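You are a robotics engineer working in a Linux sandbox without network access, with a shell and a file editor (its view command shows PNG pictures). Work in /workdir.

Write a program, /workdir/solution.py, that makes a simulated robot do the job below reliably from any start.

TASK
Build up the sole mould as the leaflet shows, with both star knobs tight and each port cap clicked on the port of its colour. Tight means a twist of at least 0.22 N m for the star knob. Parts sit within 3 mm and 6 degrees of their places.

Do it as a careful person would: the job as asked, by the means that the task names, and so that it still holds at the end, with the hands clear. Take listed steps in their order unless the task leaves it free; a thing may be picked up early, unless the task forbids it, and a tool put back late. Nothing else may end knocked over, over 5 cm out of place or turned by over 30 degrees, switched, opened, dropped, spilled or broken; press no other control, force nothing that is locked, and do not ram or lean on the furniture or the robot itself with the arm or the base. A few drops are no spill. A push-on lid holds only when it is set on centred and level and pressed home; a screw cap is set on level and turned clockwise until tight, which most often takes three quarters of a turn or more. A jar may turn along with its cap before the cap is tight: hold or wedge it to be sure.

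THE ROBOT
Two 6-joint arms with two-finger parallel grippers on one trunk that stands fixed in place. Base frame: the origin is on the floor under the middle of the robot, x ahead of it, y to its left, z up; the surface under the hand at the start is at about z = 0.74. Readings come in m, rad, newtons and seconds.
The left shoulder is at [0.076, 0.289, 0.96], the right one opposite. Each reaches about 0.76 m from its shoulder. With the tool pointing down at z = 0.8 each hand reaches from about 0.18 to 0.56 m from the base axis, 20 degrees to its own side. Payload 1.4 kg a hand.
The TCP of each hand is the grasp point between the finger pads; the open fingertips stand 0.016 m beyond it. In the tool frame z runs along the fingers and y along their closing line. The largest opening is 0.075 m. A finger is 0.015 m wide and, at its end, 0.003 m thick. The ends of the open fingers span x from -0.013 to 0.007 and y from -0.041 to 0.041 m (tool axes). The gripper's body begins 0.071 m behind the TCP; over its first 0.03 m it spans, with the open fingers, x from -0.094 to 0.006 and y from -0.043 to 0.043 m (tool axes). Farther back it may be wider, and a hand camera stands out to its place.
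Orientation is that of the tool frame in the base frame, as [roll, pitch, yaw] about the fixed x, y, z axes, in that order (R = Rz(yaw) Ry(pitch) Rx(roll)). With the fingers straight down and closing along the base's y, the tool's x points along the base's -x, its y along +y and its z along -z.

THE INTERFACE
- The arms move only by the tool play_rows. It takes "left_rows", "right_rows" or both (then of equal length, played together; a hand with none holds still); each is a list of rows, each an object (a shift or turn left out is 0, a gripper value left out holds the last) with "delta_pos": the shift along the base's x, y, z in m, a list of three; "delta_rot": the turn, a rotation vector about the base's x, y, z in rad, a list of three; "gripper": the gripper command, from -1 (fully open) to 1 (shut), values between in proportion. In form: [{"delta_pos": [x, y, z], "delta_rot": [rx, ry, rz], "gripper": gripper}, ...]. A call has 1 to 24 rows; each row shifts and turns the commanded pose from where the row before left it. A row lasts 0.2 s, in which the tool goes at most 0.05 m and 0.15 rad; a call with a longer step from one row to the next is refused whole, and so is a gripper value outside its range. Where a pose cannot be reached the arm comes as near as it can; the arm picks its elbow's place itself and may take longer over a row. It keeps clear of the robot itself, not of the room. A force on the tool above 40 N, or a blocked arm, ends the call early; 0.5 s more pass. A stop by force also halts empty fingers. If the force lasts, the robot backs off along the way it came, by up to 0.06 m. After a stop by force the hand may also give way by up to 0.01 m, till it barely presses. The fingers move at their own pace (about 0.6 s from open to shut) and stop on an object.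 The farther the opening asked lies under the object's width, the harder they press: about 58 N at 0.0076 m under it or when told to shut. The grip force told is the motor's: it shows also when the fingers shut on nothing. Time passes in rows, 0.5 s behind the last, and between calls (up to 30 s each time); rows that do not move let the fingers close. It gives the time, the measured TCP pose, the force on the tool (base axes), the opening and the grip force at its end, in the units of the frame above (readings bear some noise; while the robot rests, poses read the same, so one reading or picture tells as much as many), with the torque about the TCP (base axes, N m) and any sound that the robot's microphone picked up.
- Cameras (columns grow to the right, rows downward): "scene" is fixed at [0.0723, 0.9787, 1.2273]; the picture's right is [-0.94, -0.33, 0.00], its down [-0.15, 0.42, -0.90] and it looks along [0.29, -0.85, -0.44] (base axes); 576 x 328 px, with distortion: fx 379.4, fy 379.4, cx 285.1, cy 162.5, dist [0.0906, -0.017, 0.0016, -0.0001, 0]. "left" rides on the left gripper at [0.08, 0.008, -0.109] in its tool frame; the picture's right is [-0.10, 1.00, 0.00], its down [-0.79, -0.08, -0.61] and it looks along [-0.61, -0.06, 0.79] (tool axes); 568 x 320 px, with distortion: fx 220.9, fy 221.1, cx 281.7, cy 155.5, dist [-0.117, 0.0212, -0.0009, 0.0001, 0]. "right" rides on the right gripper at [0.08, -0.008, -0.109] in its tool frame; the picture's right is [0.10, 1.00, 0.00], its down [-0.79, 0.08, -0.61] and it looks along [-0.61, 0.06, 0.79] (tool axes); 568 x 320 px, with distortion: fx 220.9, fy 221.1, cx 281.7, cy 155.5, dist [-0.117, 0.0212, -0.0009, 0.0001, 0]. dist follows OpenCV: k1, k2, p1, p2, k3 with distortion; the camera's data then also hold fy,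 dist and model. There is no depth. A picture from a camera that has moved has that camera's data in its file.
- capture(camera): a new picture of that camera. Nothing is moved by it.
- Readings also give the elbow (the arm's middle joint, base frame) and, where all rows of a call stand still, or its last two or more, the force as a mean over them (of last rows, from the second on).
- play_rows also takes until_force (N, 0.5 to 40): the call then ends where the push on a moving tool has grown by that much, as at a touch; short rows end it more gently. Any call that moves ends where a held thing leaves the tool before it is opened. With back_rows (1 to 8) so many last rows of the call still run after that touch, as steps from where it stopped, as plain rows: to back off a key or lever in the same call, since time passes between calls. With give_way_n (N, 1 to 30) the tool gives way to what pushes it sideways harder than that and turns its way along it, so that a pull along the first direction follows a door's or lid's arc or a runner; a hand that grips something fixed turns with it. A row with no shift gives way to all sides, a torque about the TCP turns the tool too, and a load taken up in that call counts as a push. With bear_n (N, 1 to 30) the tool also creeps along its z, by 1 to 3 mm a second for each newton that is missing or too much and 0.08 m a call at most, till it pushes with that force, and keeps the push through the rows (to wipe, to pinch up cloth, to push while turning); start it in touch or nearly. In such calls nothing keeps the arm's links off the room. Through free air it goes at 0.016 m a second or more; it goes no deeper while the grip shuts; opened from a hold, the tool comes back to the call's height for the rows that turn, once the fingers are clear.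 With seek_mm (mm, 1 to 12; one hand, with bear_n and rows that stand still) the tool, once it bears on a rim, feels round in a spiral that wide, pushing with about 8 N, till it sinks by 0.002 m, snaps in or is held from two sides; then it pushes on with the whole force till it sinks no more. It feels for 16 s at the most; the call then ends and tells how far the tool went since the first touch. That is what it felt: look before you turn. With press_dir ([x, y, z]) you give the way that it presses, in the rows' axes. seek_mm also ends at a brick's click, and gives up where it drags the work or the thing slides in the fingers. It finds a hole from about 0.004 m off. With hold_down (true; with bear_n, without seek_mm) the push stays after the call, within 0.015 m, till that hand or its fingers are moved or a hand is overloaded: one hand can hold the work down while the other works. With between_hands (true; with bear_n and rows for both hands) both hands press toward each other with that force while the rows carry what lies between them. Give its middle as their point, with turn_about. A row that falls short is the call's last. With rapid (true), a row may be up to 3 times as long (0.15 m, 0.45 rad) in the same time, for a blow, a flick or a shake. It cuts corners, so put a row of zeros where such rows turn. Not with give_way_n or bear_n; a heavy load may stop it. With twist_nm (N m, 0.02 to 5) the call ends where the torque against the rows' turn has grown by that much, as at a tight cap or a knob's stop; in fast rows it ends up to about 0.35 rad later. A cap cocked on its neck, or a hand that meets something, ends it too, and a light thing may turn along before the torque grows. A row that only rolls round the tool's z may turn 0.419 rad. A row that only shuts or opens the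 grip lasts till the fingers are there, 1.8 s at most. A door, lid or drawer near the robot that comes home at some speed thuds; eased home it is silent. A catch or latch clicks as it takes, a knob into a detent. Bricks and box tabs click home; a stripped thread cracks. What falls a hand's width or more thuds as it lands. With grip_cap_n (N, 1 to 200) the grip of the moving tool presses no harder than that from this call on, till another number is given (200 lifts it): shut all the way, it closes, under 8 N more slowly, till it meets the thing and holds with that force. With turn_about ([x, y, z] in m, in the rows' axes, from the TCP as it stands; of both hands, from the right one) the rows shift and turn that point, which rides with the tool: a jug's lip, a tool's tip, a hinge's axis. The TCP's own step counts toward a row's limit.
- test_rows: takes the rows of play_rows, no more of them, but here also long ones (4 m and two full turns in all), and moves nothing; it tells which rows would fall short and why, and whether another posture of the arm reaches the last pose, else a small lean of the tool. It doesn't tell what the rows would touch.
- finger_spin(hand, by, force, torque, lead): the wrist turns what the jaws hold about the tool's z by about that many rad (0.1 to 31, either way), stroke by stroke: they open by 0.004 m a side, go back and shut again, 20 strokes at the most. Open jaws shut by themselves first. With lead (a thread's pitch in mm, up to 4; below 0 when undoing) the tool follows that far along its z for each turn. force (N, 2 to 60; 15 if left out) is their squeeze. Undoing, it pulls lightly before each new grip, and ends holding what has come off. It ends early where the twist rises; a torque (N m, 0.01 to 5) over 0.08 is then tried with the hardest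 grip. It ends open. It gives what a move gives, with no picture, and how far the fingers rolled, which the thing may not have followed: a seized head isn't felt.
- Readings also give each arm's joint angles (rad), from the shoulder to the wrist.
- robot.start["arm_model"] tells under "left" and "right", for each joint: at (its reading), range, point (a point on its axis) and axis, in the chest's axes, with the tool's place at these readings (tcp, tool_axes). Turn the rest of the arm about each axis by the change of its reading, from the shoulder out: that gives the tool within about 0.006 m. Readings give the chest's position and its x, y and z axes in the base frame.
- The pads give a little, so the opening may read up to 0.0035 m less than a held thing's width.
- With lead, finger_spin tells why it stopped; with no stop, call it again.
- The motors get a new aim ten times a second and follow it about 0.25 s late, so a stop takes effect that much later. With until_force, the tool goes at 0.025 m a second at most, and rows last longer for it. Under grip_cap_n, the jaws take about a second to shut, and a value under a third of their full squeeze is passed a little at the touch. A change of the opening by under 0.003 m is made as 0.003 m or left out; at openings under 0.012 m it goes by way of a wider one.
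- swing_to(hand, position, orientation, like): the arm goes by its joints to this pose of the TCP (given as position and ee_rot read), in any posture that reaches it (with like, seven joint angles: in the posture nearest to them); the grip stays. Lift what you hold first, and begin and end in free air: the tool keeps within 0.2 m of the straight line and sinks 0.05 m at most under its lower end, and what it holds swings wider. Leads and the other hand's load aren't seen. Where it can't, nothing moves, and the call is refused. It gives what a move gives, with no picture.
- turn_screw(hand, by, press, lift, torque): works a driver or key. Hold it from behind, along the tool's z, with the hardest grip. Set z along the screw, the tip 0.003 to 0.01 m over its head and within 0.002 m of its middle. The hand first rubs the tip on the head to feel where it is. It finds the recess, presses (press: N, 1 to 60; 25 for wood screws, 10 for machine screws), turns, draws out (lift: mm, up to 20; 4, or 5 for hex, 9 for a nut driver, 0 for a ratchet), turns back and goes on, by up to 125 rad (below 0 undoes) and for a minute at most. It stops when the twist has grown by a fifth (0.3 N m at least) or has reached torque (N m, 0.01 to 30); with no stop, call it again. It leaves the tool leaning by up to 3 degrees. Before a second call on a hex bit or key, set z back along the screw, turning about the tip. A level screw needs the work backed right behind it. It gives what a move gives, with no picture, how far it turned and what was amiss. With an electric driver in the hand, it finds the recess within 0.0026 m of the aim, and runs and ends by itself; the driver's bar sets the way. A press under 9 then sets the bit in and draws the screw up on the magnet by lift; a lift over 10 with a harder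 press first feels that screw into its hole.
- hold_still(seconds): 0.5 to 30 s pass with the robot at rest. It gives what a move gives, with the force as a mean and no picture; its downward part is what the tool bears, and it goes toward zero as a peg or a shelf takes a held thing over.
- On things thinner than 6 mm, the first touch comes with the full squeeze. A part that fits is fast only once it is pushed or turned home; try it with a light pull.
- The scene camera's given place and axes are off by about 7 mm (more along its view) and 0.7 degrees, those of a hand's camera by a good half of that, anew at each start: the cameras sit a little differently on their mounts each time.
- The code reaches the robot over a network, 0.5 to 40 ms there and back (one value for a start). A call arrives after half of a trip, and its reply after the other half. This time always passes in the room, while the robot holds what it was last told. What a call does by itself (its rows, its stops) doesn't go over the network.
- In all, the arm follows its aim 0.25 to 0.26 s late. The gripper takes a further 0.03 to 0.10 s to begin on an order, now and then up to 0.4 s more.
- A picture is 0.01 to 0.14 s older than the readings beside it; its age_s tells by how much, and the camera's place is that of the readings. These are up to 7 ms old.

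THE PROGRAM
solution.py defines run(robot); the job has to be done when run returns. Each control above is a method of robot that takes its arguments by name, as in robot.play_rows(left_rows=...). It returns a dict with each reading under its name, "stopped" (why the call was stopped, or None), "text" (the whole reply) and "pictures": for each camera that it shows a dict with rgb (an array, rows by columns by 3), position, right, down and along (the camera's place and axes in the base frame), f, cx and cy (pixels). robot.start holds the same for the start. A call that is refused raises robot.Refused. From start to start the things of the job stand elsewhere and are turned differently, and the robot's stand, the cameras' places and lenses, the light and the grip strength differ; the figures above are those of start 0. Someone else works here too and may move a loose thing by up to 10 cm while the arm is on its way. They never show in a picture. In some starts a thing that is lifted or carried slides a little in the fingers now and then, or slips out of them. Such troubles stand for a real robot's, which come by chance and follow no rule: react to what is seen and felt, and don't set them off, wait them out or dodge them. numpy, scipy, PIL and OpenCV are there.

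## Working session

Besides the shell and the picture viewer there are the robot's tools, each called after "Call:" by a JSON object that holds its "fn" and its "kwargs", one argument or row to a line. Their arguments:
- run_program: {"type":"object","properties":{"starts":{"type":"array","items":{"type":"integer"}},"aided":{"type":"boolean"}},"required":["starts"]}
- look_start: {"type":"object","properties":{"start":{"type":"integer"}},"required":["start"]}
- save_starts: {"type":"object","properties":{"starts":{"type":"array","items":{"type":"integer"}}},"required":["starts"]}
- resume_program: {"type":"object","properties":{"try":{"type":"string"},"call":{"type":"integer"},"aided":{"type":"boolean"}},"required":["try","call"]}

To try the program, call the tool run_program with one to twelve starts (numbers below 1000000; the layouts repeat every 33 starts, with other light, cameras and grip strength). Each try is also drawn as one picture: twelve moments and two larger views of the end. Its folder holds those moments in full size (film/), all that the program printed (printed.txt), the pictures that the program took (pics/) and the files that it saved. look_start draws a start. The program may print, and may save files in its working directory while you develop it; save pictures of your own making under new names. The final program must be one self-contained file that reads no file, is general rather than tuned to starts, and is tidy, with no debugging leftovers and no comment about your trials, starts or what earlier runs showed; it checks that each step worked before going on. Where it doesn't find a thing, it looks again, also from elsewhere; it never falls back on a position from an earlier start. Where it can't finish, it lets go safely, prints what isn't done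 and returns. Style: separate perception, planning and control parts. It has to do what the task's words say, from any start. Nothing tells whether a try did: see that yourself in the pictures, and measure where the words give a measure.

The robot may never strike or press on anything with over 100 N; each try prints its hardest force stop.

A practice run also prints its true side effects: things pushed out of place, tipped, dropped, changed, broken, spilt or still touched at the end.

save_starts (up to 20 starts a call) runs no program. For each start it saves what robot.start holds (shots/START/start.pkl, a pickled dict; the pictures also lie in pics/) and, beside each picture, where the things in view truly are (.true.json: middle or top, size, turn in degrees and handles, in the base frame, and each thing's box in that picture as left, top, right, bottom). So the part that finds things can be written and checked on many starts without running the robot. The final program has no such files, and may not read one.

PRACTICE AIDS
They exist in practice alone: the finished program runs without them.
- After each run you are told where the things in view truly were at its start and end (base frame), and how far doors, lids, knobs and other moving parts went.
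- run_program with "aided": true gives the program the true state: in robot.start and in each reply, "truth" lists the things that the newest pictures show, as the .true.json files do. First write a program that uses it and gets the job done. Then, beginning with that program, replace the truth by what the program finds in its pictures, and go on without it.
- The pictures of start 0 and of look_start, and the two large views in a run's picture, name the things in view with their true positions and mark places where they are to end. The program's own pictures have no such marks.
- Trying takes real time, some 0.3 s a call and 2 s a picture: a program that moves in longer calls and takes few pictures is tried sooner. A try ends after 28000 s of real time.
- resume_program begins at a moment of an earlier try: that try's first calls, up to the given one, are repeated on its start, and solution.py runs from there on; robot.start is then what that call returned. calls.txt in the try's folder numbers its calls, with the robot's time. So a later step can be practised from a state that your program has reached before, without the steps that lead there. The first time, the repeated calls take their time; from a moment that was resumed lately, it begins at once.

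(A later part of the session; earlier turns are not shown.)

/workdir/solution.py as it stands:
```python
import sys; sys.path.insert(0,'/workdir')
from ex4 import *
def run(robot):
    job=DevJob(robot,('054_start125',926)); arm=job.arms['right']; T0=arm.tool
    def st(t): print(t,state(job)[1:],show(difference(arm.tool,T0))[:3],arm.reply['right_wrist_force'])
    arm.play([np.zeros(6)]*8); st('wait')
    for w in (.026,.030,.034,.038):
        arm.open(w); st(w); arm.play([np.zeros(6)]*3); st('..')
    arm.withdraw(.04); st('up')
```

```bash
cd /workdir && cp final.py solution.py && ls && wc src/* && cat src/h_job.py
```

```text
__pycache__
a1.py
a10.py
a11.py
a2.py
a3.py
a4.py
a5.py
a6.py
a7.py
a8.py
a9.py
b0.pkl
b1_1.pkl
b1_2.2.pkl
b_.py
base_rect.png
build.sh
cal_008_start15.pkl
cal_008_start18.pkl
cal_008_start5.pkl
colours.pkl
dev.py
devrun.py
e1.py
e2.py
e3.py
e4.py
e5.py
e6.py
e7.py
e8.py
ed1.py
ed2.py
ed3.py
ed4.py
ed5.py
ed6.py
ed7.py
ed8.py
ef.py
ex1.py
ex2.py
ex3.py
ex4.py
final.py
geo.py
hs.py
hs1.pkl
hs2.pkl
kin.py
kv.py
lg.sh
m1.py
m10.py
m11.py
m12.py
m13.py
m14.py
m15.py
m16.py
m2.py
m3.py
m4.py
m5.py
m6.py
m7.py
m8.py
m9.py
mont.py
nm.sh
pics
plt.py
pv.py
qv.py
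release.py
rt.py
runs
seq31.pkl
shots
sl.py
sol.py
solution.py
src
src_old1
src_old2
src_old3
src_old4
src_old5
src_old6
src_old7
src_old8
start0
stub.py
sub.py
t1.py
t2.py
t3.py
t4.py
t5.py
trk.py
u1.py
u2.py
u3.py
u4.py
up.py
v
w1.py
w2.py
w3.py
w4.py
w5.py
w6.py
w7.py
w8.py
w9.py
x1.py
y1.py
y10.py
y11.py
y12.py
y13.py
y14.py
y15.py
y2.py
y3.py
y4.py
y5.py
y6.py
y7.py
y8.py
y9.py
z1.py
z2.py
z3.py
z4.py
z5.py
z6.py
z7.py
z8.py
   160    664   4907 src/a_geometry.py
   190   1497  10462 src/b_robot.py
   222   1624  11520 src/c_mould.py
   352   2210  18620 src/d_vision.py
   616   4492  36429 src/e_scene.py
   302   2244  17587 src/f_planning.py
   241   1385  11655 src/g_control.py
   594   3359  30291 src/h_job.py
  2677  17475 141471 total


# ======================================================================================
# The job
# ======================================================================================

# Tool poses (x, y, z, yaw, tilt) from which each hand surveys the table; the last one is its place of rest.
SURVEY = {
    'right': [(.30, -.22, .90, 0, -15), (.38, -.22, .90, 0, -10), (.46, -.22, .90, 0, 0), (.54, -.20, .90, 0, 18),
              (.48, -.05, .90, 0, 18), (.39, -.05, .90, 0, 0), (.31, -.04, .90, 0, -15), (.32, .07, .94, 30, 12),
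              (.40, .04, .92, 100, 10), (.33, .0, .95, 110, 0), (.42, -.12, .92, 90, -10), (.40, -.16, .90, -80, -10),
              (.30, -.44, .95, -30, 0)],
    'left': [(.30, .14, .93, 0, -15), (.40, .14, .93, 0, -3), (.50, .14, .92, 0, 15), (.42, .08, .92, 60, -5),
             (.51, .30, .92, 0, 10), (.40, .30, .96, 0, -4), (.30, .32, .93, 0, -15), (.38, .30, .92, 80, -10),
             (.30, .50, .93, 0, -10), (.39, .50, .93, 0, 0), (.48, .50, .92, 0, 15), (.42, .42, .92, -70, -5),
             (.34, .30, .93, -60, -10), (.28, .52, .95, 35, 0)],
}
# Where a part is aimed, relative to its seat, in one try after another.
AIMS = np.vstack([np.zeros((2, 2)), circle(0, 0, 1.8, 6)[[0, 3, 1, 4, 2, 5]], circle(0, 0, 3.4, 2)]) * MM
GRAVITY = 9.81
KNOB_PITCH = 1.25 * MM
FREE_TURNS = 5.795   # a knob that has just taken its thread is that far from its collar
TURN_LAG = 1 * DEG   # the wrist stays this far behind its aim
KNOB_TORQUE = .5     # N m; the leaflet asks for 0.22 at least
CAP_PUSHES = range(6, 39, 4)
# After the steps of one kind, a light part that lies loose in its seat is looked at again.
REVIEWS = {'pin': 'vent', 'knob': 'sprue', 'blue cap': 'sprue'}


def survey_pose(x, y, z, yaw, tilt):
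    return tool_pose((x, y, z), yaw * DEG, tilt * DEG)


def show(d):
    return (d * [1e3, 1e3, 1e3, 57.3, 57.3, 57.3]).round(1)


class Lost(Trouble):
    """A thing is nowhere to be seen."""


FAULTS = (Trouble, ArithmeticError, LookupError, ValueError, cv2.error)     # an unusable picture can cause any of them


class Job:
    def __init__(self, robot):
        start = robot.start
        calibration = Calibration({hand: Linkage(hand, start['chest position']) for hand in HANDS},
                                  {hand: inv(read_pose(start, hand)) @ picture_pose(start['pictures'][hand]) for hand in HANDS})
        self.scene = Scene(calibration, [step.kind for step in STEPS])
        self.arms = {hand: Arm(robot, hand, calibration) for hand in HANDS}
        self.working, self.to_do, self.done = None, list(STEPS), defaultdict(list)

    def note(self, *words):
        print(*words)

    def keep(self, *things):
        pass

    # ---- getting about and looking -----------------------------------------------------------

    def survey(self):
        """Pictures the whole table, calibrates the arms from those pictures and finds the parts."""
        views = []
        self.arms['right'].follow([self.arms['right'].linkage.angles(survey_pose(*SURVEY['right'][-1]))])
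        for rise in (0, .03):
            for hand, arm in self.arms.items():
                for place in SURVEY[hand]:
                    arm.follow([arm.linkage.raised(arm.linkage.angles(survey_pose(*place)), rise)])
                    views.append(arm.look())
            if self.scene.calibrate(views):
                break
        else:
            raise Lost('the mould base is not to be seen')
        self.scene.search(views)
        self.keep('survey', None, views, None)
        for part in self.scene.parts:
            if part.missing:
                self.note('missing', part.name)
                self.follow_hints(part)

    def travel(self, hand, T, opening=None):
        """Takes an arm to a pose over everything, after the other arm has gone to rest."""
        if self.working not in (None, hand):
            self.rest()
        self.working, arm, part = hand, self.arms[hand], self.held_by(hand)
        points = [gripper_skin(round(width, 3)) for width in (arm.width, opening) if width is not None]
        if part:
            radius, corners = part.kind.radius, part.kind.corners
            inner = grid_points(-radius, radius, -radius, radius, .012, corners[:, 2].min())
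            points.append(apply(part.grasp.held, np.vstack([corners, inner[part.kind.shape.solids.distance(inner) < 8 * MM]])))
        for clearance in (CLEARANCE, 4 * CLEARANCE):
            up, onward = Planner(self.scene).way(hand, arm.posture, arm.posture_for(T), np.vstack(points), clearance)
            try:
                if opening is not None and opening > arm.width + 3 * MM and up:
                    arm.follow(up)
                    up = []
                return arm.follow(up + onward, .6 if part or clearance > CLEARANCE else 1., opening)
            except Blocked:
                self.note('blocked')
                if clearance > CLEARANCE:
                    raise

    def held_by(self, hand):
        return next((part for part in self.scene.parts if part.hand == hand), None)

    def rest(self):
        if self.working:
            self.travel(self.working, survey_pose(*SURVEY[self.working][-1]))
        self.working = None

    def look(self, hand):
        view, part = self.arms[hand].look(), self.held_by(hand)
        self.scene.locate([view])
        view.base = self.scene.follow(view, part.kind.shape.solids.placed(view.tool @ part.grasp.held, 2 * MM) if part else Solids([]))
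        return view

    def close_views(self, point, count, distance, before=(), axis=np.zeros(3)):
        """Adds to some pictures of a place more from near by and from other sides, by choice along an axis."""
        options, views = Planner(self.scene).viewpoints(point, distance), list(before)

        def cost(option):
            strain, hand, T, way = option
            alike = sum(3 * max(0, 1 - norm(way - unit(view.camera[:3, 3] - point))) for view in views)
            return (strain + alike + (np.arccos(way[2]) / DEG - 38) ** 2 / 300 + .5 * (hand != self.working) - 4 * abs(way @ axis)
                    + .1 * norm(self.scene.calibration.angles(hand, T) - self.arms[hand].posture))

        for _ in range(count if options else 0):
            _, hand, T, _ = min(options, key=cost)
            self.travel(hand, T, OPEN)
            views.append(self.look(hand))
        self.scene.locate(views)
        return views

    def overview(self):
        views = []
        for hand in sorted(HANDS, key=lambda hand: hand != self.working):
            for place in SURVEY[hand]:
                self.travel(hand, survey_pose(*place), OPEN)
                views.append(self.look(hand))
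        self.scene.locate(views)
        return views

    # ---- finding a part ------------------------------------------------------------------------

    def inspect(self, part, spot, yaw=None):
        """Looks closely for a part at a spot, and takes its pose from there. Tells whether it is there."""
        kind, scene, last, views, axis = part.kind, self.scene, [part.pose] * part.loose, [], np.zeros(3)
        for count in (2, 1, 1):
            views = self.close_views(spot, count, max(.175, 2 * kind.radius), views, axis)
            finds = [scene.examine(views, part, spot, yaw if kind.symmetry == 1 else None, Relief(scene.fixtures()))]
            finds += [scene.confirm(views, part, T, doubt_about(T, kind.middle, (2, 2, .5), (1, 1, 2)))
                      for T in last + [T for T in scene.rack_places(part.name) if norm((T[:3, 3] - spot)[:2]) < 15 * MM]]
            finds = [find for find in finds if find and not scene.taken(kind, find.pose, part)]
            find = max(finds, key=lambda find: find.score, default=None)
            self.note('  inspect', part.name, [f'{f.share:.2f}' for f in finds], find and
                      f'paint {find.paint:.2f} ends {find.ends:.1f} lean {lean_of(find.pose) / DEG:.0f} {(apply(find.pose, kind.middle) - spot) * 1e3}')
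            self.keep('inspect', part.name, views, find.pose if find else shift(*spot))
            if not find or not kind.accepts(find, -.15) or kind.accepts(find, .05) and (not kind.ends or find.ends > .7):
                break
            axis = find.pose[:3, 2] * bool(kind.ends)
        part.pose = None
        if find and kind.accepts(find):
            part.lay(find.pose)
        for other in list(scene.gone(views)):
            if other is not part:
                self.note('  gone', other.name)
                other.pose = None
        return part.loose

    def follow_hints(self, part):
        hints = self.scene.hints.get(part.name, [])
        while hints:
            if self.inspect(part, *hints.pop(0)):
                return True
        return False

    def locate(self, part, step):
        """Finds where a part is now: where it was last, on its seat, near its last place, or anywhere on the table."""
        scene = self.scene

        def check():
            return part.loose and self.inspect(part, part.spot, yaw_of(part.pose)) or self.follow_hints(part)

        by_seat = part.spot is not None and norm((part.spot - apply(scene.base @ step.seat, part.kind.middle))[:2]) < 15 * MM
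        if by_seat and step.kind != 'knob':
            height = self.view_seat(part, step, step.seat)
            if height is not None:
                if not step.fastened:
                    self.check_seat(part, step, step.seat, height)
                return
        if check():
            return
        for distance in (.22, .28) if part.spot is not None else ():
            (x, y, _), reach = part.spot, .65 * distance
            views = self.close_views(part.spot, 4, distance)
            self.keep('near', part.name, views, shift(*part.spot))
            scene.search(views, (x - reach, x + reach, y - reach, y + reach), part)
            if check():
                return
        for _ in range(2):
            views = self.overview()
            self.keep('overview', part.name, views, None)
            scene.search(views, wanted=part)
            if check():
                return
            scene.voids.clear()
        raise Lost(f'the {part.name} is not to be seen')

    # ---- taking and setting down -----------------------------------------------------------------

    def grip(self, part, hand, T, grasp):
        arm, kind = self.arms[hand], part.kind
        self.travel(hand, shift(z=HOVER) @ T @ grasp.tool, grasp.opening)
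        view = self.look(hand)
        for height_doubt in (.3, 1.5):
            find = self.scene.confirm([view], part, T, doubt_about(T, kind.middle, (1, 1, height_doubt), (.3, .3, 1)))
            self.note('  before', f'{find.share:.2f} paint {find.paint:.2f}', show(difference(find.pose, T)))
            self.keep('before', part.name, [view], find.pose)
            if kind.accepts(find, -.12) or find.share > .75:
                break
        else:
            self.scene.mishaps.append(T @ grasp.tool)
            raise Trouble(f'the {part.name} is no longer there')
        goal = find.pose @ grasp.tool
        arm.line(shift(z=14 * MM) @ goal)
        arm.line(shift(z=3 * MM) @ goal, 5 * MM)
        arm.settle(goal, .7 * MM)
        self.note('  at grasp', show(difference(goal, arm.tool)))
        held = inv(arm.tool) @ find.pose
        if norm(difference(goal, arm.tool)[:3]) > 4 * MM or not -6 * MM < arm.close() - grasp.width < 5 * MM:
            self.note('  missed', arm.width)
            self.scene.mishaps.append(goal)
            self.scene.voids += [apply(find.pose, kind.middle)] * (arm.width < 3 * MM)
            arm.open(grasp.opening)
            arm.line(shift(z=HOVER) @ goal)
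            raise Trouble(f'the fingers missed the {part.name}')
        self.note('  width', arm.width, grasp.width)
        part.hand, part.grasp = hand, grasp._replace(tool=inv(shift(y=-(held @ grasp.contact)[1, 3]) @ held))
        part.down = -arm.tool[2, :3]
        arm.hold(kind.mass)

    def pick_up(self, part):
        arm = self.arms[part.hand]
        arm.bear(shift(z=HOVER) @ arm.tool, -part.kind.mass * GRAVITY, stride=8 * MM)
        self.check_grasp(part, (1, .5, .5), (1.5, 2, 3))

    def check_grasp(self, part, mm=(.5, .3, .5), degrees=(.5, 1, 1)):
        """Looks how a part sits between the fingers. Gives the base's pose as the same picture shows it.

        What looks like a slide has to show against a second background too.
        """
        arm, views, doubt = self.arms[part.hand], [self.look(part.hand)], spread(np.array(mm), np.array(degrees))
        steady, slid = self.scene.in_hand(views, part, doubt)
        if slid and not part.kind.mass:
            T = arm.tool
            arm.lift(20 * MM)
            views.append(self.look(part.hand))
            arm.line(T, 7 * MM)
            steady, slid = self.scene.in_hand(views, part, doubt)
        find, view = slid or steady, views[0]
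        self.note('  in hand', len(views), 'SLID' if slid else '', f'{find.share:.2f} p{find.paint:.2f} e{find.ends:.1f}', show(difference(find.pose @ part.grasp.contact, part.grasp.held @ part.grasp.contact)),
                  'base', None if view.base is None else show(difference(view.base, self.scene.base))[:3])
        self.keep('hand', part.name, views, view.tool @ find.pose)
        part.grasp, part.down = part.grasp._replace(tool=inv(find.pose)), -view.tool[2, :3]
        return self.scene.base if view.base is None else view.base

    def correct_grasp(self, part, rise):
        """Takes note that a held part is higher than it looks: it is nearer to the camera, along the same ray."""
        tool, T = self.arms[part.hand].tool, self.held_pose(part)
< truncated lines 422-454 >
...(part.hand, part.grasp))

    def set_below(self, part):
        T = self.held_pose(part)
        corners = apply(T, part.kind.corners)
        T = shift(z=(self.scene.relief().at(corners) - corners[:, 2]).max()) @ T
        self.arms[part.hand].lower(T @ part.grasp.tool, apply(T, part.kind.middle), lambda height: 0)
        self.let_go(part)

    def free_hand(self, part):
        """Puts a part on a free spot, or else on whatever lies below. If it has slipped out, takes note of where that was."""
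        arm = self.arms[part.hand]
        for way in (self.set_aside, self.set_aside, self.set_below):
            if part.hand and arm.holds:
                with contextlib.suppress(Trouble):
                    way(part)
        if part.hand:
            spot = apply(self.held_pose(part), part.kind.middle)
            part.pose, part.hand, part.spot = None, None, np.r_[spot[:2], self.scene.relief().at(spot) + .01]
            arm.open(arm.width + 12 * MM)
            arm.lift(20 * MM)

    # ---- fitting a part ----------------------------------------------------------------------------

    def insert(self, part, step, seat):
        """Brings a held part onto its seat, given in the base's frame. Tells whether it went there."""
        arm, scene, heavy = self.arms[part.hand], self.scene, part.kind.mass > 0
        self.travel(part.hand, shift(z=step.hover) @ scene.base @ seat @ part.grasp.tool)
        self.check_grasp(part)
        entered = 0
        for aim in AIMS:
            arm.line(shift(z=step.entry + 8 * MM) @ scene.base @ seat @ part.grasp.tool, 5 * MM)
            seen = self.check_grasp(part) @ seat
            T = shift(*apply(turn(2, yaw_of(arm.tool)), (*aim, 0))) @ seen
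            above = shift(z=step.entry + 2.5 * MM) @ T @ part.grasp.tool
            if arm.settle(above, .4 * MM, 4) > 4 * MM:
                self.note('  stuck over seat', show(difference(arm.tool, above)))
                break
            self.note('  over seat', show(difference(self.held_pose(part), shift(z=step.entry) @ T)))
            arm.snapped = False
            height = arm.lower(T @ part.grasp.tool, apply(T, part.kind.middle), lambda height: 0 if height < 0 else 2 if heavy else 4,
                               step.engaged - 2 * MM if heavy else step.release or -np.inf)
            if part.name == 'knob':
                fitted = self.start_thread(part, shift(z=height) @ T)
            elif part.name.endswith('cap'):
                fitted = height < step.engaged and self.click_on(part, T)
            else:
                fitted = height < step.engaged and (not heavy or self.work_down(part, step, seen))
            if fitted and part.name == 'collar':
                arm.rub(T @ part.grasp.tool, apply(T, part.kind.middle))
            self.note('  fitted', fitted, round(height * 1e3, 1))
            if fitted:
                return True
            arm.bear(shift(z=step.entry + 5 * MM) @ T @ part.grasp.tool, stride=5 * MM)
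            entered += height < step.engaged
            if entered > 2:
                break
            if height > step.engaged and not heavy and 3 * MM < abs(step.entry - MM - height) < 8 * MM:
                self.note('  corrected')
                self.correct_grasp(part, .7 * (step.entry - MM - height))
        arm.bear(shift(z=step.hover) @ scene.base @ seat @ part.grasp.tool, stride=5 * MM)
        scene.mishaps.append(scene.base @ seat @ part.grasp.tool)
        return False

    def work_down(self, part, step, T):
        """Takes a ring or the plate down its pins; a ring is kept to the outside. Tells whether it lies flat on its seat."""
        arm, outward = self.arms[part.hand], T[:3, 1] * np.sign(step.seat[1, 3])
        for _ in range(4):
            arm.stir(T @ part.grasp.tool, apply(T, part.kind.middle), 2 * outward)
            self.check_grasp(part)
            held = self.held_pose(part)
            height = (apply(held, part.kind.middle) - apply(T, part.kind.middle))[2]
            self.note('  worked down', round(height * 1e3, 1), show(difference(held, T)))
            if height < 2.5 * MM and lean_of(held) < 1.8 * DEG:
                return True
            arm.bear(shift(z=min(height + 10 * MM, step.engaged - 3 * MM)) @ T @ part.grasp.tool)
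        return False

    def click_on(self, part, T):
        """Pushes a cap home until it is heard to snap. Tells whether it is fast."""
        arm, at = self.arms[part.hand], apply(T, part.kind.middle)
        for push in CAP_PUSHES:
            if arm.snapped or arm.bear(shift(z=-MM) @ T @ part.grasp.tool, push, at):
                break
            self.note(f'    push {push}', arm.snapped, arm.reply[part.hand + '_wrist_force'], show(difference(self.held_pose(part), T)))
        return arm.snapped or arm.is_held_down()

    def start_thread(self, part, T):
        """Turns a knob that stands on its stud, and tells by a light pull whether the thread has taken."""
        arm = self.arms[part.hand]
        arm.sweep([T @ shift(z=-2 * MM) @ turn(2, -angle) @ part.grasp.tool for angle in np.arange(STROKE_STEP, FIRST_TURN, STROKE_STEP)], 3.)
        return arm.is_held_down()

    def press(self, part, seat, height):
        """Pushes a part that stands too high down with the fingertips."""
        top = apply(self.scene.base @ seat, (0, 0, part.kind.corners[:, 2].max()))
        hand, T = Planner(self.scene, part).poke(top, part.kind.bore)
        arm = self.arms[hand]
        self.travel(hand, shift(z=height + 25 * MM) @ T, part.kind.bore)
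        self.look(hand)
        arm.line(shift(z=height + 6 * MM) @ T, 5 * MM)
        arm.settle(shift(z=height + 4 * MM) @ T)
        arm.lower(T, top, lambda height: 10 * (height > 0))
        arm.bear(shift(z=25 * MM) @ T, stride=8 * MM)

    def view_seat(self, part, step, seat):
        """Looks from several sides for a part on or over its seat. Gives its height there, or None."""
        kind, scene = part.kind, self.scene
        part.lay(shift(z=step.entry) @ scene.base @ seat)
        views = [self.look(self.working)]
        for count, least in zip((1, 2), (.4, .25) if kind.paint == 'steel' else (.6, .45)):
            views = self.close_views(apply(scene.base @ seat, kind.middle), count, max(.175, 2 * kind.radius), views)
            find, height = scene.on_seat(views, part, seat, step.entry)
            self.note('  on seat', len(views), f'{find.share:.2f} paint {find.paint:.2f} ends {find.ends:.1f} height {height * 1e3:.1f}')
            self.keep('seated', part.name, views, find.pose)
            if find.share > least and height < step.play:
                break
        if find.share < (least if height < step.play else .45) or find.ends < -.7:
            return None
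        part.lay(find.pose)
        return height

    def check_seat(self, part, step, seat, height):
        """Takes a part that was seen at some height over its seat for seated, if need be after pressing it home."""
        for _ in range(0 if part.kind.mass else 2):
            if height is not None and height > step.play and lean_of(part.pose) < 12 * DEG:
                self.press(part, seat, height)
                height = self.view_seat(part, step, seat)
        if height is not None and height < step.play:
            part.seat = seat

    def choose(self, step):
        """Of several like parts, the one that lies as far to the left as this seat does among theirs."""
        parts = [p for p in self.scene.parts if p.name == step.kind and p.seat is None]
        seats = sorted([s for s in STEPS if s.kind == step.kind][-len(parts):], key=lambda s: (self.scene.base @ s.seat)[1, 3])
        parts.sort(key=lambda p: 0 if p.spot is None else p.spot[1])
        return next(part for part, other in zip(parts, seats) if other is step)

    def take(self, part, step):
        """Grips a part as the best route to its seat requires. Gives that route."""
        for tight in (False, True):
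            route = Route(Planner(self.scene, part, tight), part, step)
            cost, hand, T, grasp = route.pick()
            if np.isfinite(cost):
                break
        else:
            raise Trouble(f'no way to take the {part.name} to its seat')
        self.note(part.name, hand, f'tight {tight} cost {cost:.1f} tilt {np.arccos(-(T @ grasp.tool)[2, 2]) / DEG:.0f} touch {grasp.touch * 1e3}')
        self.grip(part, hand, T, grasp)
        return route

    def secure(self, part, step):
        """Moves a part that could roll off the table to a safer spot."""
        with contextlib.suppress(*FAULTS):
            if self.inspect(part, part.spot) and self.scene.is_precarious(part):
                self.take(part, step)
                self.pick_up(part)
        if part.hand:
            self.free_hand(part)

    def carry(self, part, step):
        """Takes a part one stage on its way: onto its seat, or to a spot where it can be taken better."""
        route, offset = self.take(part, step), difference(part.pose, self.scene.base @ step.seat)[:3]
        on_seat = norm(offset[:2]) < 5 * MM and offset[2] < step.entry + 4 * MM
        if step.fastened and on_seat and self.arms[part.hand].is_held_down():
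            return self.leave_fastened(part, step, np.clip(offset[2], 0, step.entry))
        self.pick_up(part)
        at_seat, T = route.put(part.hand, part.grasp)
        if not at_seat:
            return self.set_down(part, T)
        seat = step.seat @ inv(route.seat) @ T
        if not self.insert(part, step, seat):
            raise Trouble(f'the {part.name} does not go in')
        if part.name == 'knob':
            return self.leave_fastened(part, step, step.entry)
        self.let_go(part, pressing=part.name == 'collar')
        return self.check_seat(part, step, seat, self.view_seat(part, step, seat))

    def leave_fastened(self, part, step, height):
        """Lets go of a part that has held against a pull. A knob may be that high up its stud."""
        self.let_go(part)
        part.seat = shift(z=height * (part.name == 'knob')) @ step.seat

    def install(self, part, step):
        """Seats a part, in as many stages and tries as it takes."""
        self.scene.mishaps, self.scene.voids = [], []
        for _ in range(12):
            try:
                if part.hand:
                    self.free_hand(part)
                self.locate(part, step)
                if part.seat is None:
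                    self.carry(part, step)
            except Lost:
                raise
            except FAULTS as fault:
                print(f'Trying anew: {fault}.')
            if part.seat is not None:
                return
        raise Trouble(f'the {part.name} does not go onto its seat')

    def review(self, part, step):
        """Looks again at a part that was seated, and seats it anew if it has been disturbed."""
        part.lay(self.scene.pose_of(part))
        part.seat = None
        self.install(part, step)

    # ---- clamping ----------------------------------------------------------------------------------

    def turn_knob(self, part, turns):
        """Gives a knob some clockwise turns, stroke by stroke. Tells whether it got tight before that."""
        hand, first, span = Planner(self.scene, part).stroke(part.kind, self.scene.base @ part.seat)
        arm, opening, left, tight = self.arms[hand], part.kind.grips[0][1] + GAP, 2 * np.pi * turns, False
        self.travel(hand, shift(z=HOVER) @ self.scene.base @ part.seat @ first, opening)
        seen = self.look(hand).base
        base = self.scene.base if seen is None else seen
        while left > 0 and not tight:
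            angle = min(span, left + TURN_LAG)
            stroke = [base @ part.seat @ turn(2, -a) @ first for a in np.linspace(0, angle, 1 + int(np.ceil(angle / STROKE_STEP - 1e-6)))]
            arm.line(shift(z=3 * MM) @ stroke[0])
            arm.settle(stroke[0], .7 * MM)
            if abs(arm.close() - part.kind.grips[0][1]) > 6 * MM:
                arm.open(opening)
                break
            turned, tight = arm.twist(stroke[1:], KNOB_TORQUE)
            self.note('  stroke', round(turned / DEG), tight, arm.width, arm.reply[hand + '_moment'][2])
            left = left - max(turned, STROKE_STEP) if angle == span else 0
            part.seat = shift(z=-turned / (2 * np.pi) * KNOB_PITCH) @ part.seat
            arm.bear(arm.tool)
            arm.open(opening)
            if left > 0 and not tight:
                arm.follow([arm.posture_for(shift(z=3 * MM) @ T) for T in stroke[::-1]])
        arm.withdraw(HOVER)
        return tight

    def screw_down(self, part, step, turns=None):
        """Gives a knob some turns, or else makes it tight on its collar. After a failure it is looked at and tried anew."""
        for _ in range(4):
            with contextlib.suppress(Trouble):
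                tight = self.turn_knob(part, turns or 8)
                height = part.seat[2, 3] - step.seat[2, 3]
                self.note('knob', tight, round(height * 1e3, 1))
                if (height < step.entry - (turns - 1) * KNOB_PITCH) if turns else tight and height < step.play:
                    return
            self.review(part, step)
        raise Trouble('a knob does not get tight')

    def clamp(self, heel, toe):
        """Tightens the knobs, each given with its step, in turn.

        A single knob levers the plate's far end up, and the loose sprue bush with it. So the heel's knob is run down
        until it just touches, before the toe's takes any load.
        """
        self.screw_down(*heel, turns=FREE_TURNS)
        for knob in (toe, heel, toe, heel):
            self.screw_down(*knob)

    # ---- the whole job -------------------------------------------------------------------------------

    def build(self):
        self.survey()
        for part, step in zip(self.scene.parts, STEPS):
            if self.scene.is_precarious(part):
                self.secure(part, step)
        while self.to_do:
            name, done = self.to_do[0].kind, self.done
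            for step in [step for step in self.to_do if step.kind == name]:
                done[name].append((self.choose(step), step))
                self.install(*done[name][-1])
            if name == 'knob':
                self.clamp(*done[name])
            for part, step in done[REVIEWS.get(name)]:
                self.review(part, step)
            del self.to_do[:len(done[name])]

    def stand_clear(self):
        for part in self.scene.parts:
            if part.hand:
                self.free_hand(part)
        if self.working:
            self.arms[self.working].open(self.arms[self.working].width + 10 * MM)
        self.rest()


def run(robot):
    job = Job(robot)
    for stage in (job.build, job.stand_clear):
        try:
            stage()
        except (*FAULTS, robot.Refused) as fault:
            print(f'Stopped: {fault}.')
    print('Not done: ' + ', '.join(step.kind for step in job.to_do) if job.to_do else 'The mould is built up.')
```

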